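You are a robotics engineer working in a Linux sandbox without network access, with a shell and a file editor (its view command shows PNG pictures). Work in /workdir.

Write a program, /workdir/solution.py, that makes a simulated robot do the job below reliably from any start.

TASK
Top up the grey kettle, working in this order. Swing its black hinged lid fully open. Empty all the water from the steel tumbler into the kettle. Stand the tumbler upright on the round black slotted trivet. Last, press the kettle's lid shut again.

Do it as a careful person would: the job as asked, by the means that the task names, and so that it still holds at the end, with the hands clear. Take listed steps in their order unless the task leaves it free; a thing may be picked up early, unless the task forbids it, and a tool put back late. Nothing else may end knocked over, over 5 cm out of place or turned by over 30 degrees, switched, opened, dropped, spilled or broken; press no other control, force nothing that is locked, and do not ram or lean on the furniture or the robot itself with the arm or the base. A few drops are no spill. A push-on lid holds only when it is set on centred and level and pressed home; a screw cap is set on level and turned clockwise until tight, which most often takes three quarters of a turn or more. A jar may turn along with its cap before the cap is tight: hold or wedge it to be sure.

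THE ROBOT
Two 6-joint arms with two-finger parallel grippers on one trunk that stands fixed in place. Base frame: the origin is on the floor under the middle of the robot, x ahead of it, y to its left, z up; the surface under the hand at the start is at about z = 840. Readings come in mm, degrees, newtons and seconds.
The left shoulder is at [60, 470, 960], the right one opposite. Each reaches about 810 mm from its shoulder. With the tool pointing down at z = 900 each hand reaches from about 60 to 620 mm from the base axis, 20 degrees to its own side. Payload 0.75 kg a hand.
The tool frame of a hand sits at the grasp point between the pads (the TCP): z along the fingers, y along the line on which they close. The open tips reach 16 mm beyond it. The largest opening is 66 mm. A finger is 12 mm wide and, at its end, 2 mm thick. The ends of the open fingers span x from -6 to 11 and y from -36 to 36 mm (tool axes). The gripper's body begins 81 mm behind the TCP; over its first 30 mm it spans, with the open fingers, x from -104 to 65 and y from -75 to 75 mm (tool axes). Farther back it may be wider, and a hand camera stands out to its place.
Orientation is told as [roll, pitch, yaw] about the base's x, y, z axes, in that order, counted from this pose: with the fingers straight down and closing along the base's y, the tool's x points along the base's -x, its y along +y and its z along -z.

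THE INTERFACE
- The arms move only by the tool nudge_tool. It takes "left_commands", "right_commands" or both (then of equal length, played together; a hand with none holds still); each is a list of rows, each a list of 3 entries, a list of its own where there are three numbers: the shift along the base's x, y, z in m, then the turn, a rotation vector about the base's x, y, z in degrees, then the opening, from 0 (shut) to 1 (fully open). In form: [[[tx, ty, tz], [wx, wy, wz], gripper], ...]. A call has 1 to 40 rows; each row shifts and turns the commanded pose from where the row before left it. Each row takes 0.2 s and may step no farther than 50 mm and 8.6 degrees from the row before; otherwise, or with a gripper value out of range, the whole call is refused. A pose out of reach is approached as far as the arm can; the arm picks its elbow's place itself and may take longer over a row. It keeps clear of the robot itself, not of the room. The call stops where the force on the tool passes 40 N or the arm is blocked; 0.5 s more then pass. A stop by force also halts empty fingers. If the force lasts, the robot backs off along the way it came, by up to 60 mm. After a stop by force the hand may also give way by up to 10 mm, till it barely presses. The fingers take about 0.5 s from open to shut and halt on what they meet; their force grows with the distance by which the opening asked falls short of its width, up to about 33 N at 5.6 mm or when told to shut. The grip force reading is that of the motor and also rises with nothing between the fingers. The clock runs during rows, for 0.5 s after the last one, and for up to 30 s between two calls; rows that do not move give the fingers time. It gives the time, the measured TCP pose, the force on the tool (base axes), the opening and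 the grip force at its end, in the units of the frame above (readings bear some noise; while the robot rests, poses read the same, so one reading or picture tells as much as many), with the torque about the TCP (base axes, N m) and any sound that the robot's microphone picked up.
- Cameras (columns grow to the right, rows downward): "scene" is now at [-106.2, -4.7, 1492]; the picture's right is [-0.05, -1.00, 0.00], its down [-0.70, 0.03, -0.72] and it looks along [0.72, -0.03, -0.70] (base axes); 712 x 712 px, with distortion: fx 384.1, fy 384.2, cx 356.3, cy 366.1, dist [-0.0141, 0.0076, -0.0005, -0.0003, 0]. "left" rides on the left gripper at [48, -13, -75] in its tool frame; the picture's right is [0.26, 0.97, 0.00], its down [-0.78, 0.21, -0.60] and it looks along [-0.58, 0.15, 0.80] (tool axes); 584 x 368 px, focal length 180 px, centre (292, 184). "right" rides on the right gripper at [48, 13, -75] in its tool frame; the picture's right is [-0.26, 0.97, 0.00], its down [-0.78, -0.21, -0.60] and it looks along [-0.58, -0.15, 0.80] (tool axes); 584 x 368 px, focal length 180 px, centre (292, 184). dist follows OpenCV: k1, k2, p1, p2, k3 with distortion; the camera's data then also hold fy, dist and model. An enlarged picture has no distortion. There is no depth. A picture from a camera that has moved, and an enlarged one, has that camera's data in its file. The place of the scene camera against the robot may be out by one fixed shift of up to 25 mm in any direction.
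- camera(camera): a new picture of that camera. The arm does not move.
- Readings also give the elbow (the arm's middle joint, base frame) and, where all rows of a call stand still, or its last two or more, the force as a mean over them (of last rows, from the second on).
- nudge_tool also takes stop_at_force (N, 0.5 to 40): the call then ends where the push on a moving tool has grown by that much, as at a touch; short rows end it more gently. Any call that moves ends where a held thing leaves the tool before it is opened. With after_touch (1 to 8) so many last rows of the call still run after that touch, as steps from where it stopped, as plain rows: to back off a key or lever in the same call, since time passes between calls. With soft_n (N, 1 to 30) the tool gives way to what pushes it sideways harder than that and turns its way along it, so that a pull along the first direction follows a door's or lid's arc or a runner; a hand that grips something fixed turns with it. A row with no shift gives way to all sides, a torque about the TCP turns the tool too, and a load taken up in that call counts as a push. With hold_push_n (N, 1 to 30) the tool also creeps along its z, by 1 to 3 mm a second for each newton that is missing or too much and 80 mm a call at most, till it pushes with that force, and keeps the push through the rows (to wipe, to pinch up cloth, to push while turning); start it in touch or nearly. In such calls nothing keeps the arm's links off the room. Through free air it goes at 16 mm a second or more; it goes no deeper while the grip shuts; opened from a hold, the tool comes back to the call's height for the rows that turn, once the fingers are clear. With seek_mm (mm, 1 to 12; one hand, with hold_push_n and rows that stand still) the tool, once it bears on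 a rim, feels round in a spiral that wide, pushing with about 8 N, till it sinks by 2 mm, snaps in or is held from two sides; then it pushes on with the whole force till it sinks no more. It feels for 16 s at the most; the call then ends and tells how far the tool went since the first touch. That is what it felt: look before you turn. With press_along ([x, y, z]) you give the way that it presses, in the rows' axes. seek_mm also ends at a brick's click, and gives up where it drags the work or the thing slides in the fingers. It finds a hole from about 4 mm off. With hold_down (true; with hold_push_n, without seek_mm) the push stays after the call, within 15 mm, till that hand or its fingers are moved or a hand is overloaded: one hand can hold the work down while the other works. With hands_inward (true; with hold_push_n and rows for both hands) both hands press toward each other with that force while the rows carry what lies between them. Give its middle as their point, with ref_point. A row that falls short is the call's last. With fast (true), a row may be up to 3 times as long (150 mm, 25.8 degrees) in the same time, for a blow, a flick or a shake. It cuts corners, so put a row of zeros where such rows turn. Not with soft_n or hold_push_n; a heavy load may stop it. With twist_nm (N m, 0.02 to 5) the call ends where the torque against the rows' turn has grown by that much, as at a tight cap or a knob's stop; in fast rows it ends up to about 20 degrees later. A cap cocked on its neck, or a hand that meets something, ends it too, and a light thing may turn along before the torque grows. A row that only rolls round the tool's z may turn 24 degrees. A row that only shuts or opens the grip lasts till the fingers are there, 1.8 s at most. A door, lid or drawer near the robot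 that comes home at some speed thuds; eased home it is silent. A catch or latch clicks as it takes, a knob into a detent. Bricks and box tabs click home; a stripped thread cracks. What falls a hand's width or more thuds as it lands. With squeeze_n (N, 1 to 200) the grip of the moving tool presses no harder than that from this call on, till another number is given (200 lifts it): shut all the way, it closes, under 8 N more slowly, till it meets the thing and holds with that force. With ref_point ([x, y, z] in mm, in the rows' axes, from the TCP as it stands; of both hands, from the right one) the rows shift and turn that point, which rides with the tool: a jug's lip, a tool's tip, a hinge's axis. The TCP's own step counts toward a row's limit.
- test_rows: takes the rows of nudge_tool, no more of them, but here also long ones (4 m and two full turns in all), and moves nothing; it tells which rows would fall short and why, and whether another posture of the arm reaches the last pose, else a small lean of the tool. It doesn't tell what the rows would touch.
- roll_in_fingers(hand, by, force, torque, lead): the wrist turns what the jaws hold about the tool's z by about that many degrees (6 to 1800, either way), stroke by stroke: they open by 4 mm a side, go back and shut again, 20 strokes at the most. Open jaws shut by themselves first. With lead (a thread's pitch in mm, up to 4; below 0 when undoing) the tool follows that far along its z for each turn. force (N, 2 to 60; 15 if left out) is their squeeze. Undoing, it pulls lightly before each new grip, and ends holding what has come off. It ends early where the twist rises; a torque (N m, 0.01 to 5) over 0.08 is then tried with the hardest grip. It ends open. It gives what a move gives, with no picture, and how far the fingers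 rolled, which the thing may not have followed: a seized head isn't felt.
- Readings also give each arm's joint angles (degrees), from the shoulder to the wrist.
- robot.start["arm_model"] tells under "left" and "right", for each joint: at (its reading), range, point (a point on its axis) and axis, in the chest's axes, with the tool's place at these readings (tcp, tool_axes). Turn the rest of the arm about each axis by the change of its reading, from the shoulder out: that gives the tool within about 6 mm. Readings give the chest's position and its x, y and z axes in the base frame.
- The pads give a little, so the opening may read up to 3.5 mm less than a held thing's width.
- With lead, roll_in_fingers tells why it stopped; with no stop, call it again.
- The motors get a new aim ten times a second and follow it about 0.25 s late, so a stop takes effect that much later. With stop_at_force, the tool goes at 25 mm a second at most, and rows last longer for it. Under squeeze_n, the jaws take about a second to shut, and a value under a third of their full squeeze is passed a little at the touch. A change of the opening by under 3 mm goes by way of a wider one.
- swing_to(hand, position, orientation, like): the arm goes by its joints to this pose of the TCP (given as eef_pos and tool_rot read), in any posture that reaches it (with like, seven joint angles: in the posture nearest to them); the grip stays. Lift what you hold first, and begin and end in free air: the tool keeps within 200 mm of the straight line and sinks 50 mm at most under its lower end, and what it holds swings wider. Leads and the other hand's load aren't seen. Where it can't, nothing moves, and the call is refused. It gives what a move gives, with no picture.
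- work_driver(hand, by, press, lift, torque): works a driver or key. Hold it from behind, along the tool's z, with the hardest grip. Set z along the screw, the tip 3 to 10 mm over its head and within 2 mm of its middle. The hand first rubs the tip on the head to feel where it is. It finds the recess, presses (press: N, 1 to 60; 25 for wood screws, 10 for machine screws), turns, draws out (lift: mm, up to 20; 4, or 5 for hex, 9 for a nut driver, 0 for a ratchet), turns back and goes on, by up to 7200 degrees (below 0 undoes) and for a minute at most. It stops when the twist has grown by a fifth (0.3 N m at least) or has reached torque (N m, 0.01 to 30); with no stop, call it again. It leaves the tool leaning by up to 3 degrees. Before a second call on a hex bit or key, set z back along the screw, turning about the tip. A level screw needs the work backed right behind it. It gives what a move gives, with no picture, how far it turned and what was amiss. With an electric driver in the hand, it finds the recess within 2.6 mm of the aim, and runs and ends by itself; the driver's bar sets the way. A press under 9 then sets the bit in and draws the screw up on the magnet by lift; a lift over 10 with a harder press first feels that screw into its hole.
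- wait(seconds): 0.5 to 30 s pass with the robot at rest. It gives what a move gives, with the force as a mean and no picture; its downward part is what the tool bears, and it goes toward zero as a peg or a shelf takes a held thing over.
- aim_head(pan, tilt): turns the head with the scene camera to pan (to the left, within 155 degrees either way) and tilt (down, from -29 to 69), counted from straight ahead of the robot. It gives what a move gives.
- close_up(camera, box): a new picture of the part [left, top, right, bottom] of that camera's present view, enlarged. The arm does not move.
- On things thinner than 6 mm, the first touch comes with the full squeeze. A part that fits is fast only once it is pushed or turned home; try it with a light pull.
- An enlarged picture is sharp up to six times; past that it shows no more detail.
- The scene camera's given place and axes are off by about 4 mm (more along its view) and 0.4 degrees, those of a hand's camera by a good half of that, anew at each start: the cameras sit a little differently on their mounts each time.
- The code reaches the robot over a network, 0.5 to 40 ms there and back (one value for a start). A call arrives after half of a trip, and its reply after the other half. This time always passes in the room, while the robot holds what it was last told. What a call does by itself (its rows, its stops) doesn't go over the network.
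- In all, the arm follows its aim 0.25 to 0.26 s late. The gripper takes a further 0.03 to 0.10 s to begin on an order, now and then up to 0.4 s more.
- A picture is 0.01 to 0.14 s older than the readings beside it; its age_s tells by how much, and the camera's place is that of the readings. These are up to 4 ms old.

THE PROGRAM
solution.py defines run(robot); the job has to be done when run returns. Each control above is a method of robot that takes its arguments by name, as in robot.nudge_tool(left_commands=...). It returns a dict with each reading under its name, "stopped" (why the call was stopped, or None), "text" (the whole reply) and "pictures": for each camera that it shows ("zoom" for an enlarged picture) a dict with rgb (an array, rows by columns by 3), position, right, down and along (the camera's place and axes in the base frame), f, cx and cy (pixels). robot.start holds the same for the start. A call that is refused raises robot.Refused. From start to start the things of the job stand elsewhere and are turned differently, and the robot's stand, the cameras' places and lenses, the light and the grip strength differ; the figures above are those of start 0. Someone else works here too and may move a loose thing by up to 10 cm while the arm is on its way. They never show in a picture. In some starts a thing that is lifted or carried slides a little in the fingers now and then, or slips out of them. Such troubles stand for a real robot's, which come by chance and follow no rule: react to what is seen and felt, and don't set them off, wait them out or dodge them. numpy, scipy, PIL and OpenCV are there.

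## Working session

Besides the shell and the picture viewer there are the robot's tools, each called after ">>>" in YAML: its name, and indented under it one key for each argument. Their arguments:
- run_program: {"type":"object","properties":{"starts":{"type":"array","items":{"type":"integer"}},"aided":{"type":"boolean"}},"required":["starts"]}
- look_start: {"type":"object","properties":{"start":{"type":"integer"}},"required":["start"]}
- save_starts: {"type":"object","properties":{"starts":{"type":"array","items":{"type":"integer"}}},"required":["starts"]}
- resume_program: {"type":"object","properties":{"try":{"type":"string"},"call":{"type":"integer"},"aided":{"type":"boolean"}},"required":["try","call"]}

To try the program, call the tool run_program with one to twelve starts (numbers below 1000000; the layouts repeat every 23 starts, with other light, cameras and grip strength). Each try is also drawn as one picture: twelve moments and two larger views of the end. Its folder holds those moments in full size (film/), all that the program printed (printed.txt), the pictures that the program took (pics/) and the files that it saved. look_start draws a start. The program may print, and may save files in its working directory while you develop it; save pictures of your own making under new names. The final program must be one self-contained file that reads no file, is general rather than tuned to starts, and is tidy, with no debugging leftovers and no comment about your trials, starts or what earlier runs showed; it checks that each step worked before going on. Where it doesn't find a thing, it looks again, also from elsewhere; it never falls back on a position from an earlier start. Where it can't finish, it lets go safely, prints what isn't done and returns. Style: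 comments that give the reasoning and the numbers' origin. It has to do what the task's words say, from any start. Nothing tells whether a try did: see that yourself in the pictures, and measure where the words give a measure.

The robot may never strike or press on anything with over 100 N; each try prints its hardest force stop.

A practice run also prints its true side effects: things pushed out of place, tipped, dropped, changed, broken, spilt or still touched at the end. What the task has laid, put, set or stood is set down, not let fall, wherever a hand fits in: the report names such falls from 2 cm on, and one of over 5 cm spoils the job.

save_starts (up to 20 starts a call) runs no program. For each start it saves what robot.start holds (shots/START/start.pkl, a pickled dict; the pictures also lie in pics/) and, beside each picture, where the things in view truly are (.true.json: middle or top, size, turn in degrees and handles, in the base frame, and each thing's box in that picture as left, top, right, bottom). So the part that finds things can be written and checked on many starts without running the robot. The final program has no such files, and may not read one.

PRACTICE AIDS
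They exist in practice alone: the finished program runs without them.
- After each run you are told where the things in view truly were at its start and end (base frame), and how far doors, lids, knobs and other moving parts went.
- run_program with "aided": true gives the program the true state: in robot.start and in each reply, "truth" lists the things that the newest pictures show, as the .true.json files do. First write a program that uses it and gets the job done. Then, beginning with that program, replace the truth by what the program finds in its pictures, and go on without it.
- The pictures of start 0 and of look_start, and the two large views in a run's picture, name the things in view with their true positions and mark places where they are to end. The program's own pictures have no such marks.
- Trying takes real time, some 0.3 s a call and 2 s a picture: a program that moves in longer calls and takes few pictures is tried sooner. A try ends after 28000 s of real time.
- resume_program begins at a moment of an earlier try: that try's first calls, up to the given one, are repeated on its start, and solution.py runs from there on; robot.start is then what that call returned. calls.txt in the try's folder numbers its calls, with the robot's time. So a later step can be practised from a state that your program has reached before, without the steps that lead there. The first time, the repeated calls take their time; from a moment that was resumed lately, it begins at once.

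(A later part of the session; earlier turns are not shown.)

```bash
cd /workdir && cat src/80_job.py
```

```text
# ------------------------------------------------------------------ the job

def cheapest(plans, what):
    plans = [plan for plan in plans if plan]
    if not plans:
        raise Setback("neither arm can " + what)
    return min(plans, key=lambda plan: plan.cost)


class Job:
    # The left arm's postures for the calibration. They turn every joint far both ways, and
    # show the hand camera much of the counter from above the things on it.
    POSTURES = np.array([[-27.0, -8, 82, 0, 106, 0], [-57, -4, 79, 0, 71, 60],
                         [-57, -4, 79, 0, 71, -60], [-35, -44, 141, 0, 49, 0],
                         [-26, -36, 124, -137, -48, -115], [7, -6, 106, -97, 66, -104],
                         [7, 29, 52, -70, 113, -12], [8, 9, 76, 7, 55, 148],
                         [-44, 18, 51, 72, 103, 140], [-62, 12, 59, 138, -58, 86],
                         [2, -5, 100, 105, -83, 128]])
    # Its posture for a look with the hand camera: the counter's middle shows beside the fingers.
    LOOKOUT = np.array([-57.0, -6, 80, 0, 73, 0])

    def __init__(self, robot):
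        self.robot = robot
        self.arms = [Arm(robot, side) for side in SIDES]
        self.calibration = Calibration(self.arms)
        self.eyes = Eyes(robot, self.arms, self.calibration)
        self.kettle = self.tumbler = self.trivet = None
        self.full = True

    @property
    def holder(self):
        return next((arm for arm in self.arms if arm.hold), None)

    # -- looking

    def things(self):
        """What stands on the counter, as last seen."""
        return [thing for thing in (self.kettle, self.trivet, None if self.holder else self.tumbler)
                if thing]

    def spot(self, names, owner=None):
        """Look for these things with one camera. Gives the names of those that it misses."""
        def tumbler(x, y):
            return Tumbler(x, y, self.trivet.level(x, y) if self.trivet else COUNTER)

        missing = []
        for name in names:
            # The kettle's rim looks like the trivet and its handle like the tumbler, and the
            # tumbler's sides run across the trivet's slats.
            standing = None if self.holder else self.tumbler
            make, others = dict(kettle=(Kettle, []), tumbler=(tumbler, [self.kettle]),
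                                trivet=(Trivet, [self.kettle, standing]))[name]
            hidden = self.eyes.held() + [other for other in others if other]
            thing = self.eyes.find(make, hidden, getattr(self, name), owner)
            if thing:
                setattr(self, name, thing)
            else:
                missing.append(name)
        return missing

    def look(self):
        """Find all the things anew, with the hands out of the way. What the scene camera
        misses is looked for from above, with the hand cameras."""
        self.park()
        missing = self.spot(["kettle", "trivet"] + ([] if self.holder else ["tumbler"]))
        for arm in self.arms:
            if missing and not arm.hold:
                self.travel(arm, arm.like_left(self.LOOKOUT))
                missing = self.spot(missing, arm)
                self.park()
        if missing:
            raise Setback("not found: " + ", ".join(missing))

    def confirm(self, name, arm=None):
        """See that a thing is still where it was planned for; someone may have moved it."""
        before = getattr(self, name)
        now = self.eyes.follow(before, arm)
        if now is None:
            self.spot([name])               # so that the arm gets round it on its way back
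            if name == "kettle":
                self.kettle.lid = before.lid
            raise Setback(f"the {name} is not where it was")
        setattr(self, name, now)

    # -- moving

    def travel(self, arm, goal):
        """Go to these joint readings, round the things, with no water in the hand."""
        body = arm.hold.body() if arm.hold else hand_points(OPENING)
        path = free_path(arm, goal, body, self.things())
        if path is None:
            raise Setback(f"the {arm.side} arm has no free way")
        arm.swing(path)

    def park(self):
        for arm in self.arms:
            if arm.hold:
                # Ahead of its own shoulder, and so high that the wrist is bent by 20 degrees.
                self.carry(arm.hold.pose(arm.shoulder + [[410, 0, 130]], np.eye(3)[None]))
            elif abs(arm.q - arm.home).max() > 3:
                self.travel(arm, arm.home)

    def calibrate(self):
        if not self.calibration.sightings:
            # The scene camera may be 25 mm off in height, and outlines then 4 % off in size.
            for rise in (0, -16, 16, 0):
                self.calibration.errors[2] = rise
                if not self.spot(["kettle"]):
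                    self.eyes.gauge(self.kettle)
                    break
            self.look()
            hulls = [thing.hull() for thing in self.things()]
            self.calibration.make_map(self.eyes.counter(), hulls)
        # Seven postures settle an arm's errors. If too few serve, they are tried turned aside.
        for turn, arm in itertools.product((0, -10, 10), self.arms):
            for posture in self.POSTURES if self.calibration.count(arm) < 7 else []:
                goal = arm.like_left(posture + [turn, 0, 0, 0, 0, 0])
                path = free_path(arm, goal, hand_points(OPENING), self.things())
                if path is not None:
                    arm.swing(path)
                    arm.take(self.robot.wait(seconds=1))    # the joints creep on for a moment
                    self.calibration.sight(arm)
            self.park()
        self.calibration.solve()
        if min(self.calibration.count(arm) for arm in self.arms) < 5:
            raise Trouble("the hand cameras do not find the counter's pattern")
        self.look()

    # -- the lid

    def swing_lid(self, closing):
        if self.holder:
            self.set_aside(self.holder)
        plans = [way.plan(arm, self.kettle, closing) for arm in self.arms
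                 for way in (KnobPinch, FingerLift)]
        plan = cheapest(plans, "work the lid")
        (self.swing_by_knob if isinstance(plan, KnobPinch) else self.swing_by_edge)(plan, closing)
        self.look()

    def swing_by_knob(self, pinch, closing):
        arm, lid = pinch.arm, self.kettle.lid
        arm.set_grip(pinch.WIDTH)
        self.travel(arm, arm.joints(*pinch.pose(self.kettle, lid, pinch.BACK)))
        self.confirm("kettle", arm)
        kettle = self.kettle
        try:
            for backs, pace in (([40, 20, 15], (15, 4)), ([7, 0], (6, 4))):
                arm.move(pinch.pose(kettle, np.full(len(backs), lid), np.array(backs)), pace)
                arm.settle(*pinch.pose(kettle, lid, backs[-1]))
            # A light pinch lets the knob turn a little in it, and tugs less at the kettle.
            arm.set_grip(0, squeeze_n=6)
            if not 17 < arm.opening < 29:
                raise Setback("the fingers missed the knob")
            # The arc starts from where the hand has truly got to.
            (tcp, tool), (meant_tcp, meant_tool) = arm.pose(), pinch.pose(kettle, lid)
            shift, turn = meant_tool.T @ (tcp - meant_tcp), meant_tool.T @ tool
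            # The last degrees are taken without learning, since the lid may be at its stop.
            stages = ([np.linspace(lid, 4, 14), [0.0]] if closing
                      else [np.linspace(lid, 78, 14), [81.0], [83.0]])
            for stage, lids in enumerate(stages):
                tcps, tools = pinch.pose(kettle, np.array(lids))
                try:
                    arm.move((tcps + apply(tools, shift), tools @ turn), (5, 3), stage > 0)
                except Setback:
                    if stage:               # at the stop the knob may well slip from the pinch
                        break
                    raise
                finally:
                    lid = pinch.lid_at(kettle, arm.pose()[0] - arm.pose()[1] @ turn.T @ shift)
        finally:
            arm.set_grip(pinch.WIDTH)
            kettle.lid = lid
            arm.move(pinch.pose(kettle, np.full(3, lid), np.array([20, 40, pinch.BACK])), (10, 4))

    def swing_by_edge(self, lift, closing):
        arm, tables = lift.arm, lift.SHUTS if closing else lift.OPENS
        near, swing, off = [np.array(table, float) for table in tables.values()]
        arm.set_grip(near[0, 4])
        self.travel(arm, arm.joints(*lift.pose(self.kettle, near[0])))
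        self.confirm("kettle", arm)
        kettle = self.kettle
        for rows, pace in ((near[:2], (15, 4)), (near[1:], (5, 3))):
            arm.move(lift.pose(kettle, finer(rows, 3)), pace)
            arm.settle(*lift.pose(kettle, rows[-1]))
        if not closing:
            swing = np.vstack([swing, swing[-1] + [4, 0, 0, 0, 0], swing[-1] + [7, 0, 0, 0, 0]])
        for rows in zip(swing, swing[1:]):
            arm.grip = rows[1][4] / OPENING
            arm.move(lift.pose(kettle, finer(rows, 2)[1:]), (4, 3), touching=True)
        kettle.lid = off[-1, 0]
        arm.move(lift.pose(kettle, finer(off, 3)[1:]), (6, 3), touching=True)

    def open_lid(self):
        # The lid's angle is seen to a degree, but only to three where the lid faces the camera.
        for short in (1.5, 3, 4):
            if self.kettle.lid > self.kettle.OPEN - short:
                return
            self.swing_lid(closing=False)
        raise Setback("the lid is not fully open")

    def shut_lid(self):
        if self.kettle.lid > 10:
            self.swing_lid(closing=True)
        if self.kettle.lid > 10:
            raise Setback("the lid is still open")
        press = cheapest([Press.plan(arm, self.kettle) for arm in self.arms], "press the lid")
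        arm = press.arm
        arm.set_grip(0)
        self.travel(arm, arm.joints(*press.pose(self.kettle, press.WAIT)))
        self.confirm("kettle")
        try:
            pressed = self.lower(arm, lambda up: press.pose(self.kettle, up))
        finally:
            arm.move(press.pose(self.kettle, np.array([press.WAIT])), (10, 4), touching=True)
        self.look()
        if not pressed or self.kettle.lid > 3:
            raise Setback("the lid is not pressed home")

    def lower(self, arm, pose):
        """Go down through pose(up) till something bears the hand. Gives whether it does.

        The force reading is mostly friction, so a touch shows better in the hand's staying
        behind its aim. The arm is soft: 6 mm behind is a push of about 5 N.
        """
        arm.move(pose(np.array([14.0])), (10, 4))
        arm.settle(*pose(14.0))
        for up in np.arange(6.0, -20, -4):
            arm.move(pose(np.array([up])), (5, 4), touching=True)
            if arm.pose()[0][2] - pose(up)[0][2] > 6:
                return True
        return False

    # -- the tumbler

    def stands(self, arm, place, hold):
        under = self.trivet.level(*place[:2]) > COUNTER
        return Stand.plans(arm, place, hold, [self.kettle] + ([] if under else [self.trivet]))[:4]

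    def on_trivet(self):
        return self.trivet.place + Trivet.HEIGHT * UP

    def check_hold(self, arm):
        """See that the tumbler is in the hand, and how it sits there."""
        if not arm.grips_tumbler():
            self.let_go(arm)
            raise Setback("the tumbler is not in the hand")
        arm.hold = self.eyes.in_hand(arm)

    def pick_up(self, stand):
        arm, hold = stand.arm, Hold()
        arm.set_grip(OPENING)
        self.travel(arm, arm.joints(*stand.pose(hold, *stand.SIDEWAYS[0])))
        self.confirm("tumbler")
        stand.place = self.tumbler.place
        arm.move(stand.pose(hold, np.array([78, 70]), np.array([45, 4])), (15, 4))
        arm.settle(*stand.pose(hold, 70, 0))
        self.confirm("tumbler", arm)
        stand.place = self.tumbler.place
        try:
            # The open fingers pass the tumbler by 4 mm on each side, so the aim is made good
            # just before their tips reach it.
            arm.move(stand.pose(hold, np.array([60, 50, 42]), 0), (8, 4))
            arm.settle(*stand.pose(hold, 42, 0))
            arm.move(stand.pose(hold, np.array([30, 15, 0]), 0), (5, 4))
            arm.set_grip(0, squeeze_n=30)
            if not arm.grips_tumbler():
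                raise Setback("the fingers missed the tumbler")
        except Setback:
            self.let_go(arm)
            raise
        arm.hold, arm.load = hold, 0.2 if self.full else 0.08
        arm.move(stand.pose(hold, 0, np.array([15, 35, stand.LIFT])), (6, 4))
        self.check_hold(arm)

    def let_go(self, arm):
        """Open the hand, and if it is as low as the tumbler, draw it back level and then up."""
        arm.relax()
        arm.set_grip(OPENING)
        arm.hold, arm.load = None, 0.0
        tcp, tool = arm.pose()
        if tcp[2] < COUNTER + Trivet.HEIGHT + Tumbler.HEIGHT + 20:
            back, up = finer(Stand.SIDEWAYS[::-1], 2)[1:].T
            way = apply(rot_z(atan2(tool[1, 2], tool[0, 2])), vec(-back, 0, up + back / 20))
            arm.move((tcp + way, [tool] * len(way)), (8, 4))

    def carry(self, onward):
        """Bring the tumbler to the first of these poses of the hand."""
        arm = self.holder
        path, _ = level_path(arm, arm.q, arm.hold, onward, self.things())
        if path is not None:
            arm.follow(path, (20, 4))
        elif self.full:
            raise Setback("there is no level way for the tumbler")
        else:
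            self.travel(arm, arm.joints(onward[0][0], onward[1][0]))
        self.check_hold(arm)

    def put_down(self, stand):
        arm = stand.arm
        self.carry(stand.away(arm.hold))
        if stand.place[2] > COUNTER:
            self.confirm("trivet")
            stand.place = self.on_trivet()
        hold = arm.hold.for_standing()
        if not self.lower(arm, lambda up: stand.pose(hold, 0, up)):
            arm.move(stand.pose(hold, 0, np.array([stand.LIFT])), (10, 4))
            raise Setback("nothing bears the tumbler")
        self.tumbler = Tumbler(*stand.place)
        self.let_go(arm)
        self.look()

    def route(self, uses, onward):
        """The cheapest of the uses that the tumbler can be brought to, with the way to pick it
        up for that (None if it is in the hand). onward(use, hold) gives a use's poses."""
        hold = self.holder.hold if self.holder else Hold()
        pairs = [(use.cost, None, use) for use in uses if use.arm.hold]
        for arm in [] if self.holder else self.arms:
            pairs += [(stand.cost + use.cost, stand, use)
                      for stand in self.stands(arm, self.tumbler.place, hold)
                      for use in uses if use.arm is arm]
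        winner, lowest = None, np.inf
        for cost, stand, use in sorted(pairs, key=lambda pair: pair[0]):
            if cost + 1 >= lowest:
                break
            q = stand.lifted(hold) if stand else use.arm.q
            if self.full:
                things = [self.kettle, self.trivet]
                cost += level_path(use.arm, q, hold, onward(use, hold), things)[1]
            if cost < lowest:
                winner, lowest = (stand, use), cost
        return winner

    def set_aside(self, giver, taker=None):
        """Stand the tumbler on bare counter, where the taker or else the giver can take it."""
        # The places lie between the arms, a finger's width clear of the kettle and the trivet.
        places = self.calibration.level_places(45)
        places = places[(places[:, 0] < 450) & (abs(places[:, 1]) < 220)]
        places = places[(self.kettle.to_body(places) > 70) & (self.trivet.distance(places) > 55)]
        uses = []
        for place in places:
            takes = self.stands(taker or giver, place, Hold())
            for stand in self.stands(giver, place, giver.hold or Hold())[:2] if takes else []:
                stand.cost += takes[0].cost
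                uses.append(stand)
        route = self.route(sorted(uses, key=lambda use: use.cost)[:8], Stand.away)
        if not route:
            raise Setback("there is no place to stand the tumbler meanwhile")
        if route[0]:
            self.pick_up(route[0])
        self.put_down(route[1])

    def fetch(self, plans, onward):
        """Get the tumbler into a hand that can do one of plans(arm, hold). Gives that plan."""
        for _ in range(2):
            uses = [use for arm in self.arms for use in plans(arm, arm.hold or Hold())]
            route = self.route(uses, onward)
            if route and route[0]:
                self.pick_up(route[0])
                route = self.route(plans(self.holder, self.holder.hold), onward)
            if route:
                return route[1]
            taker = cheapest(uses, "bring the tumbler there").arm
            self.set_aside(self.holder or self.arms[taker is self.arms[0]], taker)
        raise Setback("the tumbler could not be fetched")

    def empty_tumbler(self):
        def plans(arm, hold):
            pours = Pour.plans(arm, self.kettle, hold)
            # An arm that cannot reach the trivet afterwards has to pass the tumbler on.
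            puts = [stand.cost for stand in self.stands(arm, self.on_trivet(), hold)]
            for pour in pours:
                pour.cost += min(puts + [4])
            return pours

        def onward(pour, hold):
            return pour.poses(self.kettle, hold, pour.TILTS)

        if self.kettle.lid < 70:
            self.open_lid()
        pour = self.fetch(plans, onward)
        self.carry(onward(pour, pour.arm.hold))
        self.tip_out(pour)

    def tip_out(self, pour):
        arm, trail = pour.arm, [pour.arm.q]

        def check(tilt):
            self.confirm("kettle")
            if not pour.suits(self.kettle, tilt):
                raise Setback("the tumbler has slid in the fingers")

        def tip(start, end, pace):
            poses = pour.poses(self.kettle, arm.hold, np.linspace(start, end, 12))
            trail.extend(arm.joint_path(*poses, near=arm.q))
            arm.move(poses, pace)

        try:
            check(0)
            tip(0, pour.FLOWING, (12, 4))
            self.check_hold(arm)
            check(pour.FLOWING)
            tip(pour.FLOWING, pour.FLOWING, (6, 2))     # to where these last looks put it
            arm.settle(*pour.poses(self.kettle, arm.hold, pour.FLOWING), within=2)
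            # Tipped by 8 degrees a second, it gives a thin stream that does not splash.
            tip(pour.FLOWING, 75, (6, 1.6))
            arm.load = 0.12
            tip(75, pour.TILTS[-1], (8, 2))
            arm.load = 0.08
            arm.take(self.robot.wait(seconds=2))
            self.check_hold(arm)
            # Its wall flares outward, so no water can stay once its axis is past level.
            if acos(arm.hold.tumbler(*arm.pose()).axes[2, 2]) < 98:
                raise Setback("the tumbler has not tipped far enough")
            self.full = False
        finally:
            # The joints can always go back the way they came, however the tumbler has slid.
            arm.follow(trail[norm(np.array(trail) - arm.q).argmin()::-1], (14, 4))

    def stand_tumbler(self):
        def plans(arm, hold):
            return self.stands(arm, self.on_trivet(), hold)

        def is_there():
            # Within 35 mm of the middle, all of its foot is well inside the trivet's ring.
            return not self.holder and norm(self.tumbler.place - self.on_trivet()) < 35

        if not is_there():
            self.put_down(self.fetch(plans, Stand.away))
        if not is_there():
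            raise Setback("the tumbler does not stand on the trivet")

    # -- the whole

    def do(self, step):
        """Do a step, and after a setback look again and try anew."""
        for attempt in range(6):
            try:
                if attempt and self.holder:
                    self.holder.set_grip(0)
                    self.check_hold(self.holder)
                if attempt:
                    self.look()
                return step()
            except Setback as setback:
                print("Setback:", setback)
        raise Trouble("too many setbacks")

    def withdraw(self):
        """Stand the tumbler down if it is in a hand, and take the hands away."""
        try:
            if self.holder:
                self.set_aside(self.holder)
            self.park()
        except (Trouble, self.robot.Refused) as trouble:
            print("The hands are not clear:", trouble)


def run(robot):
    job = Job(robot)
    steps = [(job.calibrate, "finding the things"), (job.open_lid, "opening the lid"),
             (job.empty_tumbler, "emptying the tumbler into the kettle"),
             (job.stand_tumbler, "standing the tumbler on the trivet"),
             (job.shut_lid, "pressing the lid shut")]
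    for index, (step, _) in enumerate(steps):
        try:
            job.do(step)
        except (Trouble, robot.Refused) as trouble:
            print(f"Stopped: {trouble}. Not done:", ", ".join(name for _, name in steps[index:]))
            job.withdraw()
            return
    print("Done.")
```

```bash
cd /workdir && cat src/60_eyes.py
```

```text
# ------------------------------------------------------------------ eyes

class Edges:
    """The way in which edges run at each pixel of a view, to match outlines against.

    Only an edge's direction counts, not its contrast, which varies with the light and with
    what the steel mirrors. The counter's speckles run every way and add up to nothing.
    """

    def __init__(self, view, solids):
        self.view = view
        log = np.log(cv2.GaussianBlur(view.rgb.astype(np.float32), (0, 0), 1.0) + 12)
        # Brightness and greenness: the black things differ from the counter mostly in tint.
        dy, dx = np.gradient(log @ np.float32([[1 / 3, -1], [1 / 3, 2], [1 / 3, -1]]), axis=(0, 1))
        xx, yy, xy = [(a * b).sum(2) for a, b in ((dx, dx), (dy, dy), (dx, dy))]
        free = np.ones(xx.shape, np.float32)
        for points in solids:
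            corners = view.pixel(points[view.depth(points) > 5]).astype(np.int32)
            if len(corners):
                cv2.fillConvexPoly(free, cv2.convexHull(corners), 0)
        # Cosine and sine of twice the direction; they fade out at the grain's 4 % a pixel.
        strength = xx + yy + 0.04 ** 2
        field = np.dstack([(yy - xx) / strength * free, -2 * xy / strength * free, free])
        self.blurred = functools.cache(lambda blur: cv2.GaussianBlur(field, (0, 0), blur))

    def match(self, curves, blur):
        """How many pieces of an outline lie on edges, and how many are in view. With the edges
        blurred by some mm, a rough guess matches too."""
        pixels = [self.view.pixel(curve) for curve in curves]
        middle = np.concatenate([p[..., 1:, :] + p[..., :-1, :] for p in pixels], -2) / 2 - 0.5
        dx, dy = np.nan_to_num(np.concatenate([np.diff(p, axis=-2) for p in pixels], -2)).T
        scale = self.view.focal / max(np.median(self.view.depth(curves[0])), 50)
        found = cv2.remap(self.blurred(round(max(blur * scale, 0.7), 1)),
                          np.nan_to_num(middle, nan=-9).astype(np.float32).reshape(-1, len(dx), 2),
                          None, cv2.INTER_LINEAR).reshape(middle.shape[:-1] + (3,)).T
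        along = found[0] * (dx ** 2 - dy ** 2) + found[1] * 2 * dx * dy
        return (along / (dx ** 2 + dy ** 2 + 1e-9)).sum(0), found[2].sum(0)

    def score(self, thing, blur, rough=False):
        return self.match(thing.outline(self.view.position, rough), blur)[0]

    def quality(self, thing):
        """The share of the outline in view that lies on edges; None if too little is in view."""
        curves = thing.outline(self.view.position)
        matched, in_view = self.match(curves, 0.6)
        whole = np.isfinite(np.vstack(curves)[:, 0]).sum()
        return matched / in_view if in_view > 0.27 * whole else None

    def fitted(self, thing, rough=False):
        """The thing shifted along the counter to where it matches best, within some 20 mm."""
        def score(shifts, blur):
            return self.score(thing.shifted(*shifts), blur, rough)

        shifts = np.array(choices(*[np.arange(-21, 22, 1.5)] * 2))
        return thing.shifted(*refine(score, shifts[:, score(shifts, 1).argmax()], (0.7, 0.3)))

    def grain(self, points):
        """How far the edges at a 2-d array of points all run one way, from 0 to 1."""
        total = self.view.sample(self.blurred(2.0), points).sum((0, 1))
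        return norm(total[:2]) / max(total[2], 1)


def refine(score, guess, sizes=(3, 1.5, 0.7, 0.3)):
    """Climb to the best score(guesses, blur) near a guess, in ever finer steps. A degree moves
    the outlines by about a millimetre, so all numbers take the same steps."""
    steps = np.array(choices(*[[0, -1, 1]] * len(guess)))
    for size in sizes:
        for _ in range(6):
            index = score(guess[:, None] + size * steps, max(size, 0.6)).argmax()
            guess = guess + size * steps[:, index]
            if index == 0:
                break
    return guess


class Eyes:
    def __init__(self, robot, arms, calibration):
        self.robot, self.arms, self.calibration = robot, arms, calibration
        self.scene = View.of(robot.start["pictures"]["scene"])

    # -- pictures

    def picture(self, arm):
        return View.of(self.robot.camera(camera=arm.side)["pictures"][arm.side])

    def enlarged(self, camera, wide, point, reach):
        """The part of a camera's wide view that shows so many mm round a point."""
        size = np.array(wide.rgb.shape[1::-1])
        half = min(reach * wide.focal / max(wide.depth(point), 50), size.min() / 2 - 1)
        middle = np.clip(wide.pixel(point), half, size - half)
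        box = np.r_[middle - half, middle + half].astype(int).tolist()
        return View.of(self.robot.close_up(camera=camera, box=box)["pictures"]["zoom"])

    def counter(self):
        """Sharp pictures of the counter within the arms' reach, from the camera as it is told."""
        return [self.enlarged("scene", self.scene, vec(450, y, COUNTER), 330) for y in (250, -250)]

    def edges(self, told, owner=None, hidden=()):
        """The edges in a picture of the scene camera, or of the owner's hand camera, but for
        what the arms and the hidden things cover."""
        solids = [thing.hull() for thing in hidden]
        for arm in self.arms:
            elbow, wrist, tcp, tool = arm.links(arm.q)
            parts = fingers(arm.opening) + ([] if arm is owner else HAND_PARTS)
            solids += [placed(part * [1.1, 1.05, 1], tcp, tool) for part in parts]
            if arm is not owner:
                joint = box_points(*[(-35, 35)] * 3, 100)
                solids += [np.vstack([elbow + joint, end + joint]) for end in (wrist, arm.base)]
        return Edges(owner.true_view(told, owner.reading) if owner
                     else told.moved(self.calibration.errors[:6]), solids)

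    def held(self):
        return [arm.hold.tumbler(*arm.pose()) for arm in self.arms if arm.hold]

    # -- things

    def find(self, make, hidden, last=None, owner=None):
        """Look for a thing with the scene camera or the owner's hand camera. Gives it or None.

        make(x, y) gives the thing sought at a place. A close look goes to where it was last
        seen, and then to the places that match best all over the arms' reach.
        """
        camera, wide = (owner.side, self.picture(owner)) if owner else ("scene", self.scene)

        def places():
            if last:
                yield last.place[:2]
            whole = wide if owner else self.enlarged(camera, wide, vec(470, -40, 900), 520)
            whole = self.edges(whole, owner, hidden)
            xs, ys = np.arange(190.0, 740, 5), np.arange(-520.0, 500, 5)
            scores = np.array([whole.score(make(x, ys), 2.5, rough=True) for x in xs])
            for _ in range(6):
                i, j = np.unravel_index(scores.argmax(), scores.shape)
                scores[max(i - 6, 0):i + 7, max(j - 6, 0):j + 7] = -np.inf
                yield xs[i], ys[j]

        winner, highest = None, make(0, 0).GOOD
        for thing in itertools.starmap(make, places()):
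            edges = self.edges(self.enlarged(camera, wide, *thing.window()), owner, hidden)
            thing, quality = self.examine(edges, edges.fitted(thing, rough=True))
            if quality > highest:
                winner, highest = thing, quality
            if highest > thing.GOOD + 0.1:
                break
        return winner

    def examine(self, edges, thing):
        """Look closely at a thing that is about here. Gives it and how well it matches."""
        # Bowls and pots have rims like the trivet's. Their grain is near 0.1; slats give over 0.3.
        if isinstance(thing, Trivet) and edges.grain(thing.slats()) < 0.2:
            return thing, 0
        if isinstance(thing, Kettle):
            thing = self.turn_kettle(edges, *thing.place[:2])
        return thing, edges.quality(thing) or 0

    def turn_kettle(self, edges, x, y):
        """Find the heading and the lid's angle of a kettle that stands about here."""
        def score(guesses, blur):
            return edges.score(Kettle(*guesses), blur)

        # The lid rests only shut or beyond 75 degrees; from anywhere between it falls shut.
        fits = []
        for lid in (1, Kettle.OPEN - 2):
            guesses = np.array(choices([x], [y], np.arange(0, 360, 4), [lid]))
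            # Edges run side by side here, so a fit may catch on a wrong one: several are tried.
            fits += [refine(score, guesses[:, i], sizes) for i in np.argsort(-score(guesses, 2))[:2]
                     for sizes in ((3, 1.5, 0.7, 0.3), (1.2, 0.7, 0.3))]
        # An open lid has the longer outline, of which some ten pieces match by chance.
        return Kettle(*max(fits, key=lambda fit: score(fit, 0.6) - 10 * (fit[3] > 20)))

    def gauge(self, kettle):
        """Set the scene camera's height roughly, by how large the kettle looks. To the camera,
        a kettle that seems to float by some mm is the same as hanging that much lower itself."""
        edges = self.edges(self.enlarged("scene", self.scene, *kettle.window()))
        ray = kettle.window()[0] - edges.view.position
        fits = [edges.fitted(kettle.shifted(*z * ray / ray[2])) for z in range(-24, 25, 4)]
        floating = max(fits, key=lambda fit: edges.score(fit, 0.6)).place[2] - COUNTER
        self.calibration.errors[2] -= floating

    def follow(self, thing, arm=None):
        """A thing as it is seen now, or None if it is not where it was.

        The scene camera tells, unless an arm is in its way. This arm's own camera shares the
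        errors of its hand, in height too, so it has the last word where it sees the thing well.
        """
        far = self.edges(self.enlarged("scene", self.scene, *thing.window()), None, self.held())
        seen = far.fitted(thing)
        quality = far.quality(seen)
        if quality is not None:
            if quality < thing.GOOD:
                return None
            thing = seen
        if arm:
            near = self.edges(self.picture(arm), arm)
            # The small cost of a shift holds the thing in place where its outline tells little.
            seen = thing.shifted(*refine(lambda shift, blur: near.score(thing.shifted(*shift), blur)
                                         - 0.1 * norm(shift.T) ** 2, np.zeros(3)))
            close_quality = near.quality(seen)
            if close_quality is not None and close_quality > 0.5:
                return seen
            if close_quality is not None and close_quality < (0.25 if quality else thing.GOOD):
                return None
        return thing

    def in_hand(self, arm):
        """How the tumbler sits in the fingers now. It can slide between the pads and swivel
        about the line on which they close."""
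        pose, last = arm.pose(), arm.hold.numbers
        edges = self.edges(self.enlarged("scene", self.scene, *arm.hold.tumbler(*pose).window()))

        def score(guesses, blur, doubt=0.3):
            change = norm((guesses.T - last) * [1, 1, 1, 3])
            return edges.score(Hold(*guesses).tumbler(*pose), blur) - doubt * change

        # One fit starts from a match near the last hold, and one from the best match at all.
        slides = [np.arange(-far, far + 1, 3) for far in (18, 33, 24, 0)]
        guesses = last[:, None] + choices(*slides)
        fits = [refine(score, guesses[:, score(guesses, 2.5, doubt).argmax()], (1.5, 0.7, 0.3))
                for doubt in (0.3, 0.05)]
        hold = Hold(*max(fits, key=lambda fit: score(fit, 0.6)))
        if (edges.quality(hold.tumbler(*pose)) or 0) > 0.42:
            return hold
        # Too little of it shows. It tapers, so a long slide shows in the opening as well, which
        # reads 3.5 mm under its width and gives the height to about 10 mm.
        felt = np.interp((arm.opening + 3.5) / 2, *Tumbler.PROFILE.T[::-1])
        return Hold(last[0], felt, *last[2:]) if felt > last[1] + 10 else arm.hold
```

```bash
cd /workdir && cat src/50_plans.py
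```

```text
# ------------------------------------------------------------------ plans
# A plan is chosen from many candidate paths at once. Their poses are arrays whose first axis
# runs along the path and whose second runs over the candidates.

def strain(q):
    """How ill a joint path suits the arm; infinite where it cannot be followed.

    A stretched arm is the least exact, a folded one comes near its own base, and a roll that
    races ahead of the other joints tells of a path close by the wrist's singular posture.
    """
    step = abs(np.diff(q, axis=0)).max((0, -1), initial=0)
    cost = ((np.maximum(65 - q[..., 2].min(0), 0) / 15) ** 2
            + (np.maximum(q[..., 2].max(0) - 145, 0) / 10) ** 2
            + (np.maximum(step - 8, 0) / 6) ** 2)
    return np.where(in_range(q).all(0) & (step < 22), cost, np.inf)


def best(cost, spare):
    """The index and total cost of the best candidate that has room, or (None, inf).

    spare(indices) gives how many mm those candidates have beyond what they need. That is the
    slow part, so it is asked in order of cost until no better candidate can follow.
    """
    order = np.argsort(cost)[:np.isfinite(cost).sum()]
    winner, lowest = None, np.inf
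    for first in range(0, len(order), 20):
        some = order[first:first + 20]
        if cost[some[0]] >= lowest:
            break
        room = spare(some)
        total = np.where(room > 0, cost[some] + (np.maximum(12 - room, 0) / 6) ** 2, np.inf)
        if total.min() < lowest:
            winner, lowest = some[total.argmin()], total.min()
    return winner, lowest


def gap(arm, q, body, things, floor=COUNTER):
    """The least distance along each joint path from the forearm, and from the body (points
    in tool axes), to the things and to the floor."""
    elbow, wrist, tcp, tool = arm.links(q)
    hand = placed(body, tcp, tool)
    forearm = np.stack([wrist + share * (elbow - wrist) for share in (0, 0.15, 0.3, 0.5, 0.7)], -2)
    least = hand[..., 2].min((0, -1)) - floor
    for thing in things:
        least = np.minimum(least, thing.distance(hand).min((0, -1)))
        least = np.minimum(least, thing.distance(forearm).min((0, -1)) - 40)
    return least


def free_path(arm, goal, body, things):
    """Postures that lead from where the arm is to the goal with room for the body, or None.

    The way is straight in the joints if that is clear. Else, near one end or both, the arm is
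    drawn up and back, and swung aside at the waist.
    """
    options = np.split(np.array(choices(*[[0, 0.3], [0, 0.3, 0.6, 1], [0, -12, 12]] * 2)), 2)
    vias = []
    for here, there, (share, rise, aside) in zip((arm.q, goal), (goal, arm.q), options):
        via = here + share[:, None] * (there - here)
        via[:, 0] += aside
        via[:, 1:3] += rise[:, None] * ([-28, 85] - via[:, 1:3])
        vias.append(via)
    q = finer([arm.q + 0 * vias[0], *vias, goal + 0 * vias[0]], 10)
    length = norm(np.diff(arm.links(q)[2], axis=0)).sum(0) + abs(np.diff(q, axis=0)).max(-1).sum(0)
    # The moving arm strays by up to 15 mm. Next to its ends the way may have less room.
    ends = [min(22, gap(arm, end[None, None], body, things)[0] - 5) for end in (arm.q, goal)]
    parts = (slice(0, 5), ends[0]), (slice(5, -5), 22), (slice(-5, None), ends[1])
    index, _ = best(length / 100 + options[0][0] + options[1][0], lambda some: np.min(
        [gap(arm, q[part, some], body, things) - needed for part, needed in parts], 0))
    return None if index is None else q[10::10, index]


class KnobPinch:
    """A pinch on the lid's knob that rides with the lid between shut and open.

    In the lid's axes the fingers close level, along the heading `turn`, and the tool leans
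    by `lean` about that line. A rigid pinch leaves the light kettle at rest, so the lean
    changes on the way, by `swivel`, only where the arm could not follow otherwise.
    """

    POINT = np.array([3.0, 0, 6])           # the middle of the pads, in tool axes
    WIDTH = 46.0                            # opening that leaves 11 mm on each side of the knob
    BACK = 60.0                             # how far off the hand waits

    def __init__(self, arm, turn, lean, swivel, cost=0.0):
        self.arm, self.turn, self.lean, self.swivel, self.cost = arm, turn, lean, swivel, cost

    def pose(self, kettle, lid, back=0.0):
        lean = self.lean + self.swivel * lid / kettle.OPEN
        tool = kettle.lid_axes(lid) @ rot_z(self.turn) @ rot_y(180 + lean)
        return kettle.on_lid(kettle.KNOB, lid) - apply(tool, self.POINT + vec(0, 0, back)), tool

    def lid_at(self, kettle, tcp):
        """The lid's angle at which the pinch is nearest to this TCP."""
        lids = np.arange(0, kettle.OPEN + 0.1, 0.5)
        return lids[norm(self.pose(kettle, lids)[0] - tcp).argmin()]

    @classmethod
    def plan(cls, arm, kettle, closing):
        lids = np.r_[0, 0, np.linspace(0, kettle.OPEN + 2, 16), [kettle.OPEN] * 2]
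        backs = np.r_[cls.BACK, cls.BACK / 2, np.zeros(16), cls.BACK / 2, cls.BACK]
        lids, backs = [column[::-1 if closing else 1, None] for column in (lids, backs)]
        turn, lean, end = choices(np.arange(0, 360, 10), *[np.arange(-80, 81, 10)] * 2)
        tcps, tools = cls(arm, turn, lean, end - lean).pose(kettle, lids, backs)
        # A swivel about any line but the hinge's twists the kettle as well.
        twist = abs(end - lean) / 25 * (1 + abs(sin(turn))) + (lean / 72) ** 6 + (end / 72) ** 6
        body = hand_points(cls.WIDTH)

        def spare(some):
            points = placed(body, tcps[:, some], tools[:, some])
            to_lid = [kettle.to_lid(at, lid, knob=False) for at, lid in zip(points, lids[:, 0])]
            # The fingers are meant to come near the lid; the rest keeps farther off.
            room = np.minimum(to_lid, kettle.to_body(points)) - np.where(body[:, 2] > -60, -6, 5)
            return np.where(np.min(to_lid, (0, 2)) > 0, room.min((0, 2)), 0)

        i, cost = best(strain(arm.joint_path(tcps, tools)) + twist, spare)
        return None if i is None else cls(arm, turn[i], lean[i], end[i] - lean[i], cost)


class FingerLift:
    """Works the lid with the lower of the open fingers, where the hinge is on the far side
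    and the knob swings out of reach.

    The finger dips into the spout, gets its pad under the lid's front edge and lifts. To shut
    the lid, the upper finger draws its top edge forward, and it comes down on the lower one.
    """

    # Waypoints: the lid's angle, the lower fingertip's x on the lid and its height over the
    # lid's underside, the tool's pitch and the opening. The pad is steep in the spout, which
    # is only 34 mm long.
    OPENS = dict(
        near=[[0, 50, 70, 62, 66], [0, 47, 22, 62, 66], [0, 47, -6, 62, 66]],
        swing=[[0, 47, -6, 62, 66], [0, 37, -6, 62, 66], [5, 35, -6, 52, 66],
               [10, 32, -4, 42, 66], [20, 24, 0, 30, 66], [30, 20, 2, 25, 66],
               [45, 20, 2, 22, 66], [60, 20, 2, 18, 66], [78, 20, 2, 15, 66]],
        off=[[82, 20, 2, 15, 66], [82, 20, -50, 15, 66]])
    SHUTS = dict(
        near=[[82, 80, -30, 50, 42], [82, 40, -10, 50, 42], [82, 10, -8, 50, 42]],
        swing=[[82, 10, -8, 50, 42], [76, 3, -8, 50, 42], [68, 3, -8, 50, 42],
               [60, 10, -4, 45, 42], [45, 18, 0, 35, 42], [35, 20, 2, 28, 66],
               [20, 26, 0, 32, 66], [12, 33, -3, 42, 66], [6, 37, -4, 52, 66]],
        off=[[6, 37, -4, 52, 66], [3, 50, 2, 58, 66], [0, 56, 70, 62, 66]])

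    def __init__(self, arm, side, turn, swerve, cost=0.0):
        self.arm, self.side, self.turn, self.swerve, self.cost = arm, side, turn, swerve, cost

    def pose(self, kettle, table):
        """The tool heads for the hinge, but for `turn` at first and `swerve` more when open."""
        lid, x, z, pitch, opening = np.moveaxis(table, -1, 0)
        heading = kettle.heading + 180 + self.turn + self.swerve * lid / kettle.OPEN
        tool = rot_z(heading) @ rot_y(90 + pitch) @ rot_z(90 * self.side)
        tip = vec(3, -self.side * opening / 2, 16)
        return kettle.on_lid(vec(x, 0, kettle.LID_UNDER + z), lid) - apply(tool, tip), tool

    @classmethod
    def plan(cls, arm, kettle, closing):
        table = finer(np.vstack(list((cls.SHUTS if closing else cls.OPENS).values())), 2)[:, None]
        side, turn, swerve = choices([-1, 1], [-20, -10, 0, 10, 20], np.arange(-30, 31, 10))
        q = arm.joint_path(*cls(arm, side, turn, swerve).pose(kettle, table))
        # Its margins are smaller than those of a pinch on the knob, so it counts as dearer.
        cost = strain(q) + 3.5 + (turn / 15) ** 2 + ((turn + swerve) / 35) ** 2
        i = cost.argmin()
        return cls(arm, side[i], turn[i], swerve[i], cost[i]) if cost[i] < np.inf else None


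class Press:
    """The shut fingertips on top of the lid's knob."""

    TOP = Kettle.KNOB + 7 * UP
    WAIT = 45.0                             # how high over it the hand waits

    def __init__(self, arm, pitch, slant, cost=0.0):
        self.arm, self.pitch, self.slant, self.cost = arm, pitch, slant, cost

    def pose(self, kettle, up):
        tool = self.arm.axes(kettle.place, self.pitch + 0.0 * up, self.slant)
        # What touches is the lowest corner of the tips.
        return kettle.world(self.TOP) + vec(0, 0, up) - apply(tool, [8, 0, 16]), tool

    @classmethod
    def plan(cls, arm, kettle):
        pitch, slant = choices(np.arange(25, 86, 10), [-30, -15, 0, 15, 30])
        q = arm.joint_path(*cls(arm, pitch, slant).pose(kettle, np.array([[cls.WAIT], [20], [-8]])))
        cost = strain(q) + ((85 - pitch) / 50) ** 2 + (slant / 30) ** 2
        i, cost = best(cost, lambda some: gap(arm, q[:, some], np.vstack(HAND_PARTS), [kettle]) - 8)
        return None if i is None else cls(arm, pitch[i], slant[i], cost)


class Hold:
    """How the tumbler sits in the fingers: its foot and its axes, in the tool's axes.

    It tapers from 76 to 55 mm and the hand opens 66 mm, so it is taken from the side and low
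    down. The tool is pitched so that the hand camera under it clears the counter.
    """

    def __init__(self, depth=7.0, height=36.0, pitch=28.0, aside=0.0):
        """The TCP is so far past the tumbler's axis, above its foot and to its side."""
        self.numbers = np.array([depth, height, pitch, aside])
        self.axes = inv(rot_y(90 + pitch))
        self.foot = apply(self.axes, -vec(depth, aside, height))

    def for_standing(self):
        """After a slide the hand camera may hang lower than the tumbler's foot. The hand must
        then pitch more, and set the tumbler down leaning by a few degrees."""
        hold = self
        while ((np.vstack(HAND_PARTS) - hold.foot) @ hold.axes)[:, 2].min() < 6:
            hold = Hold(*hold.numbers + [0, 0, 1, 0])
        return hold

    def pose(self, foot, axes):
        """The hand's pose that gives the tumbler this one."""
        tool = axes @ self.axes.T
        return foot - apply(tool, self.foot), tool

    def tumbler(self, tcp, tool):
        return Tumbler(*(tcp + apply(tool, self.foot)).T, tool @ self.axes)

    def body(self):
        return np.vstack([hand_points(60), placed(Tumbler.points(), self.foot, self.axes)])


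def bearing(arm, point):
    return atan2(point[..., 1] - arm.base[1], point[..., 0] - arm.base[0])


class Stand:
    """The hand's way to and from a tumbler that stands at a place, along a heading."""

    # Waypoints: how far back along the heading and how far up. At the first, all of the hand
    # is higher than the tumbler, wherever that may have been moved.
    SIDEWAYS = np.array([[85.0, 110], [70, 0], [35, 0], [0, 0]])
    LIFT = 55.0

    def __init__(self, arm, place, heading, cost=0.0):
        self.arm, self.place, self.heading, self.cost = arm, place, heading, cost

    def pose(self, hold, back, up):
        axes = rot_z(self.heading + 0.0 * (back + up))
        return hold.pose(self.place + apply(axes, vec(-back, 0, up)), axes)

    def away(self, hold):
        """The poses from above the place down to it and away from the tumbler."""
        return self.pose(hold, *np.vstack([[0, self.LIFT], self.SIDEWAYS[::-1]]).T)

    def lifted(self, hold):
        """The joint readings after picking up."""
        back, up = finer(np.vstack([self.SIDEWAYS, [0, self.LIFT]]), 3).T
        return self.arm.joint_path(*self.pose(hold, back, up))[-1]

    @classmethod
    def plans(cls, arm, place, hold, things):
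        """The ways that have room among the things, best first."""
        back, up = finer(np.vstack([cls.SIDEWAYS, [0, cls.LIFT]]), 3).T[..., None]
        slant = np.r_[0.0, np.outer(np.arange(12, 90, 12), [-1, 1]).ravel()]
        heading = bearing(arm, place) + slant
        q = arm.joint_path(*cls(arm, place, heading).pose(hold, back, up))
        room = gap(arm, q, hand_points(OPENING), things, floor=-np.inf) - 6
        cost = strain(q) + (slant / 45) ** 2 + (np.maximum(25 - room, 0) / 12) ** 2
        cost[room < 0] = np.inf
        return [cls(arm, place, heading[i], cost[i]) for i in np.argsort(cost) if cost[i] < np.inf]


@functools.cache
def headroom(margin=19, cell=4, half=65):
    """For each cell round an open kettle, the height from which on a point keeps the margin
    from it. The margin covers 5 mm of calibration error and 10 mm of sag."""
    kettle, cells = Kettle(0, 0, 0, Kettle.OPEN), cell * np.arange(-half, half + 1)
    heights = np.full((len(cells),) * 2, float(margin))
    for z in range(margin, 340, 3):
        heights[kettle.distance(vec(cells[:, None], cells, COUNTER + z)) < margin] = z + 3

    def lookup(points):
        index = np.clip(points[..., :2] / cell + half + 0.5, 0, 2 * half).astype(int)
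        return heights[index[..., 0], index[..., 1]]

    return lookup


class Pour:
    """Tips the tumbler over the kettle, as low as the rim and the open lid allow.

    The hand heads along `heading` at first and the tumbler tips toward `way`; both turn by
    `drift` as it tips. From the first drop on, the stream's middle stays at the point `aim`.
    The half-full tumbler starts to pour at 55 degrees and is empty before 100.
    """

    TILTS = np.array([0.0, 12, 24, 35, 45, 54, 63, 72, 81, 90, 99, 108])
    FLOWING = 45.0
    # The middle of what the open lid leaves free, and places up to 18 mm from the axis.
    AIMS = np.array([[6.0, 0, 0], [20, 0, 0], [13, 14, 0], [13, -14, 0], [0, 18, 0], [0, -18, 0]])

    def __init__(self, arm, heading, way, drift, aim, heights=None, cost=0.0):
        self.arm, self.heading, self.way, self.drift = arm, heading, way, drift
        self.aim, self.heights, self.cost = aim, heights, cost

    def tumbler(self, kettle, tilt, height):
        """The tumbler's foot and axes at this tilt, with its lip so high above the rim."""
        way = rot_z(self.way + self.drift * tilt / self.TILTS[-1])
        # The stream is thrown 22 mm in a fall of 80 mm, and the last drops fall straight.
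        short = apply(way, vec(1.2 * np.sqrt(height), 0, 0))
        # Before the water flows the tumbler keeps nearer to the arm, which saves reach.
        back = vec(45 * np.maximum(1 - tilt / self.FLOWING, 0), 0, 0)
        lip = (kettle.world(self.aim + vec(0, 0, kettle.RIM + height)) - short
               - apply(rot_z(bearing(self.arm, kettle.place)), back))
        tipped = way @ rot_y(tilt)
        return (lip - apply(tipped, [Tumbler.RIM_RADIUS, 0, Tumbler.HEIGHT]),
                tipped @ rot_z(self.heading - self.way))

    def poses(self, kettle, hold, tilts):
        return hold.pose(*self.tumbler(kettle, tilts, np.interp(tilts, self.TILTS, self.heights)))

    def suits(self, kettle, tilt):
        """Whether the arm can still go on from this tilt, with the tumbler as it sits now."""
        arm = self.arm
        poses = self.poses(kettle, arm.hold, self.TILTS[self.TILTS >= tilt])
        q = np.vstack([arm.q, arm.joint_path(*poses, near=arm.q)])[:, None]
        return strain(q)[0] < np.inf and gap(arm, q[1:], arm.hold.body(), [kettle])[0] > 0

    @classmethod
    def plans(cls, arm, kettle, hold):
        """The best few ways to pour with this arm, best first."""
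        slant, aside, side, drift, aim = choices(np.arange(-60, 61, 10), np.arange(45, 121, 15),
                                                 [-1, 1], [-25, 0, 25], range(len(cls.AIMS)))
        heading = bearing(arm, kettle.place) + slant
        every = cls(arm, heading, heading + side * aside, drift, cls.AIMS[aim.astype(int)])
        # Only those are worked out that the arm can follow at a usual height.
        tilts, body = cls.TILTS[:, None], hold.body()
        usual = np.interp(tilts, [0, 54, 108], [120, 50, 35])
        kept = np.min([strain(arm.joint_path(*hold.pose(*every.tumbler(kettle, tilts, height))))
                       for height in (usual, usual + 100)], 0) < np.inf
        slant, aside, drift, aim = slant[kept], aside[kept], drift[kept], aim[kept]
        every = cls(arm, every.heading[kept], every.way[kept], drift, every.aim[kept])
        heights = np.empty((len(tilts), kept.sum()))
        for row, tilt in zip(heights, tilts):
            tcps, tools = hold.pose(*every.tumbler(kettle, tilt, 60.0))
            points = placed(body, (tcps - kettle.place) @ kettle.axes, kettle.axes.T @ tools)
            row[:] = np.maximum(60 + (headroom()(points) - points[..., 2]).max(-1), 25)
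        # The height changes by 1.6 mm a degree at most, which is about that of tipping in place.
        heights = (heights - 1.6 * abs(tilts - tilts.T)[..., None]).max(1)
        q = arm.joint_path(*hold.pose(*every.tumbler(kettle, tilts, heights)))
        fall = heights[5:10].mean(0)
        # Tipped sideways the tumbler lies on one finger; tipped forward it may swivel.
        cost = (strain(q) + (fall / 70) ** 2 + (slant / 60) ** 2 + cos(aside) ** 2
                + (drift / 40) ** 2 + 0.8 * (aim > 0))
        plans = []
        while len(plans) < 3:
            i, total = best(cost, lambda some: gap(arm, q[:, some], body, [kettle]) - 5)
            if i is None:
                break
            plans.append(cls(arm, every.heading[i], every.way[i], drift[i], every.aim[i],
                             heights[:, i], total))
            cost[(abs(slant - slant[i]) < 15) & (abs(wrap(every.way - every.way[i])) < 60)] = np.inf
        return plans


def level_path(arm, q, hold, onward, things):
    """A joint path from q that carries the tumbler upright to the first of the hand's poses
    `onward`, in a posture from which the rest of them can be followed. Gives it and its cost.

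    The tumbler swings about the arm's waist, higher than the dishes on the counter. The
    hand's slant against the arm changes early or late, so as to get round or squarely
    through the wrist's straight posture.
    """
    def polar(tcp, tool):
        tumbler = hold.tumbler(tcp, tool)
        foot, axes, turn = tumbler.place, tumbler.axes, bearing(arm, tumbler.place)
        return np.array([turn, norm((foot - arm.base)[:2]), foot[2],
                         wrap(atan2(axes[1, 0], axes[0, 0]) - turn)])

    start, end = polar(*arm.links(q)[2:]), polar(onward[0][0], onward[1][0])
    high, far = max(start[2], end[2], COUNTER + 130), max(start[1], end[1])
    slants = [start[3], 0, end[3]]
    z, radius, first, last, early, late = choices(
        [COUNTER + 130, high, high + 60], [min(start[1], end[1]), far, min(far, 480)],
        slants, slants, [0, 1], [0, 1])
    way = [start, [*start[:3], np.where(early, first, start[3])], [start[0], radius, z, first],
           [end[0], radius, z, last], [*end[:3], np.where(late, last, end[3])], end]
    way = [np.stack(np.broadcast_arrays(*point, z)[:4], -1) for point in way]
    turn, radius, z, slant = np.moveaxis(finer(way, 14), -1, 0)
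    feet = vec(arm.base[0] + radius * cos(turn), arm.base[1] + radius * sin(turn), z)
    # A tumbler that has swivelled in the fingers is righted at once or along the way.
    lean = rotvec(rot_z(-start[0] - start[3]) @ arm.links(q)[3] @ hold.axes)
    share = np.maximum(1 - np.arange(len(z))[:, None] / np.where(early, 14, len(z) - 1), 0)
    leans = rot(np.outer(share, lean)).reshape(share.shape + (3, 3))
    paths = arm.joint_path(*hold.pose(feet, rot_z(turn + slant) @ leans), near=q)
    rest = arm.joint_path(*[np.repeat(part[:, None], paths.shape[1], 1) for part in onward],
                          near=paths[-1])
    length = norm(np.diff(feet, axis=0)).sum(0) + 3 * abs(np.diff(slant, axis=0)).sum(0)
    cost = strain(paths) + length / 400 + np.where(strain(rest) < np.inf, 0, np.inf)
    body = hold.body()
    # Next to its ends the way cannot have more room than they have.
    needed = min(25, *[gap(arm, paths[i][None, :1], body, things)[0] - 6 for i in (0, -1)])
    index, cost = best(cost, lambda some: 2 * (gap(arm, paths[::2, some], body, things) - needed))
    return (None if index is None else paths[:, index]), cost
```

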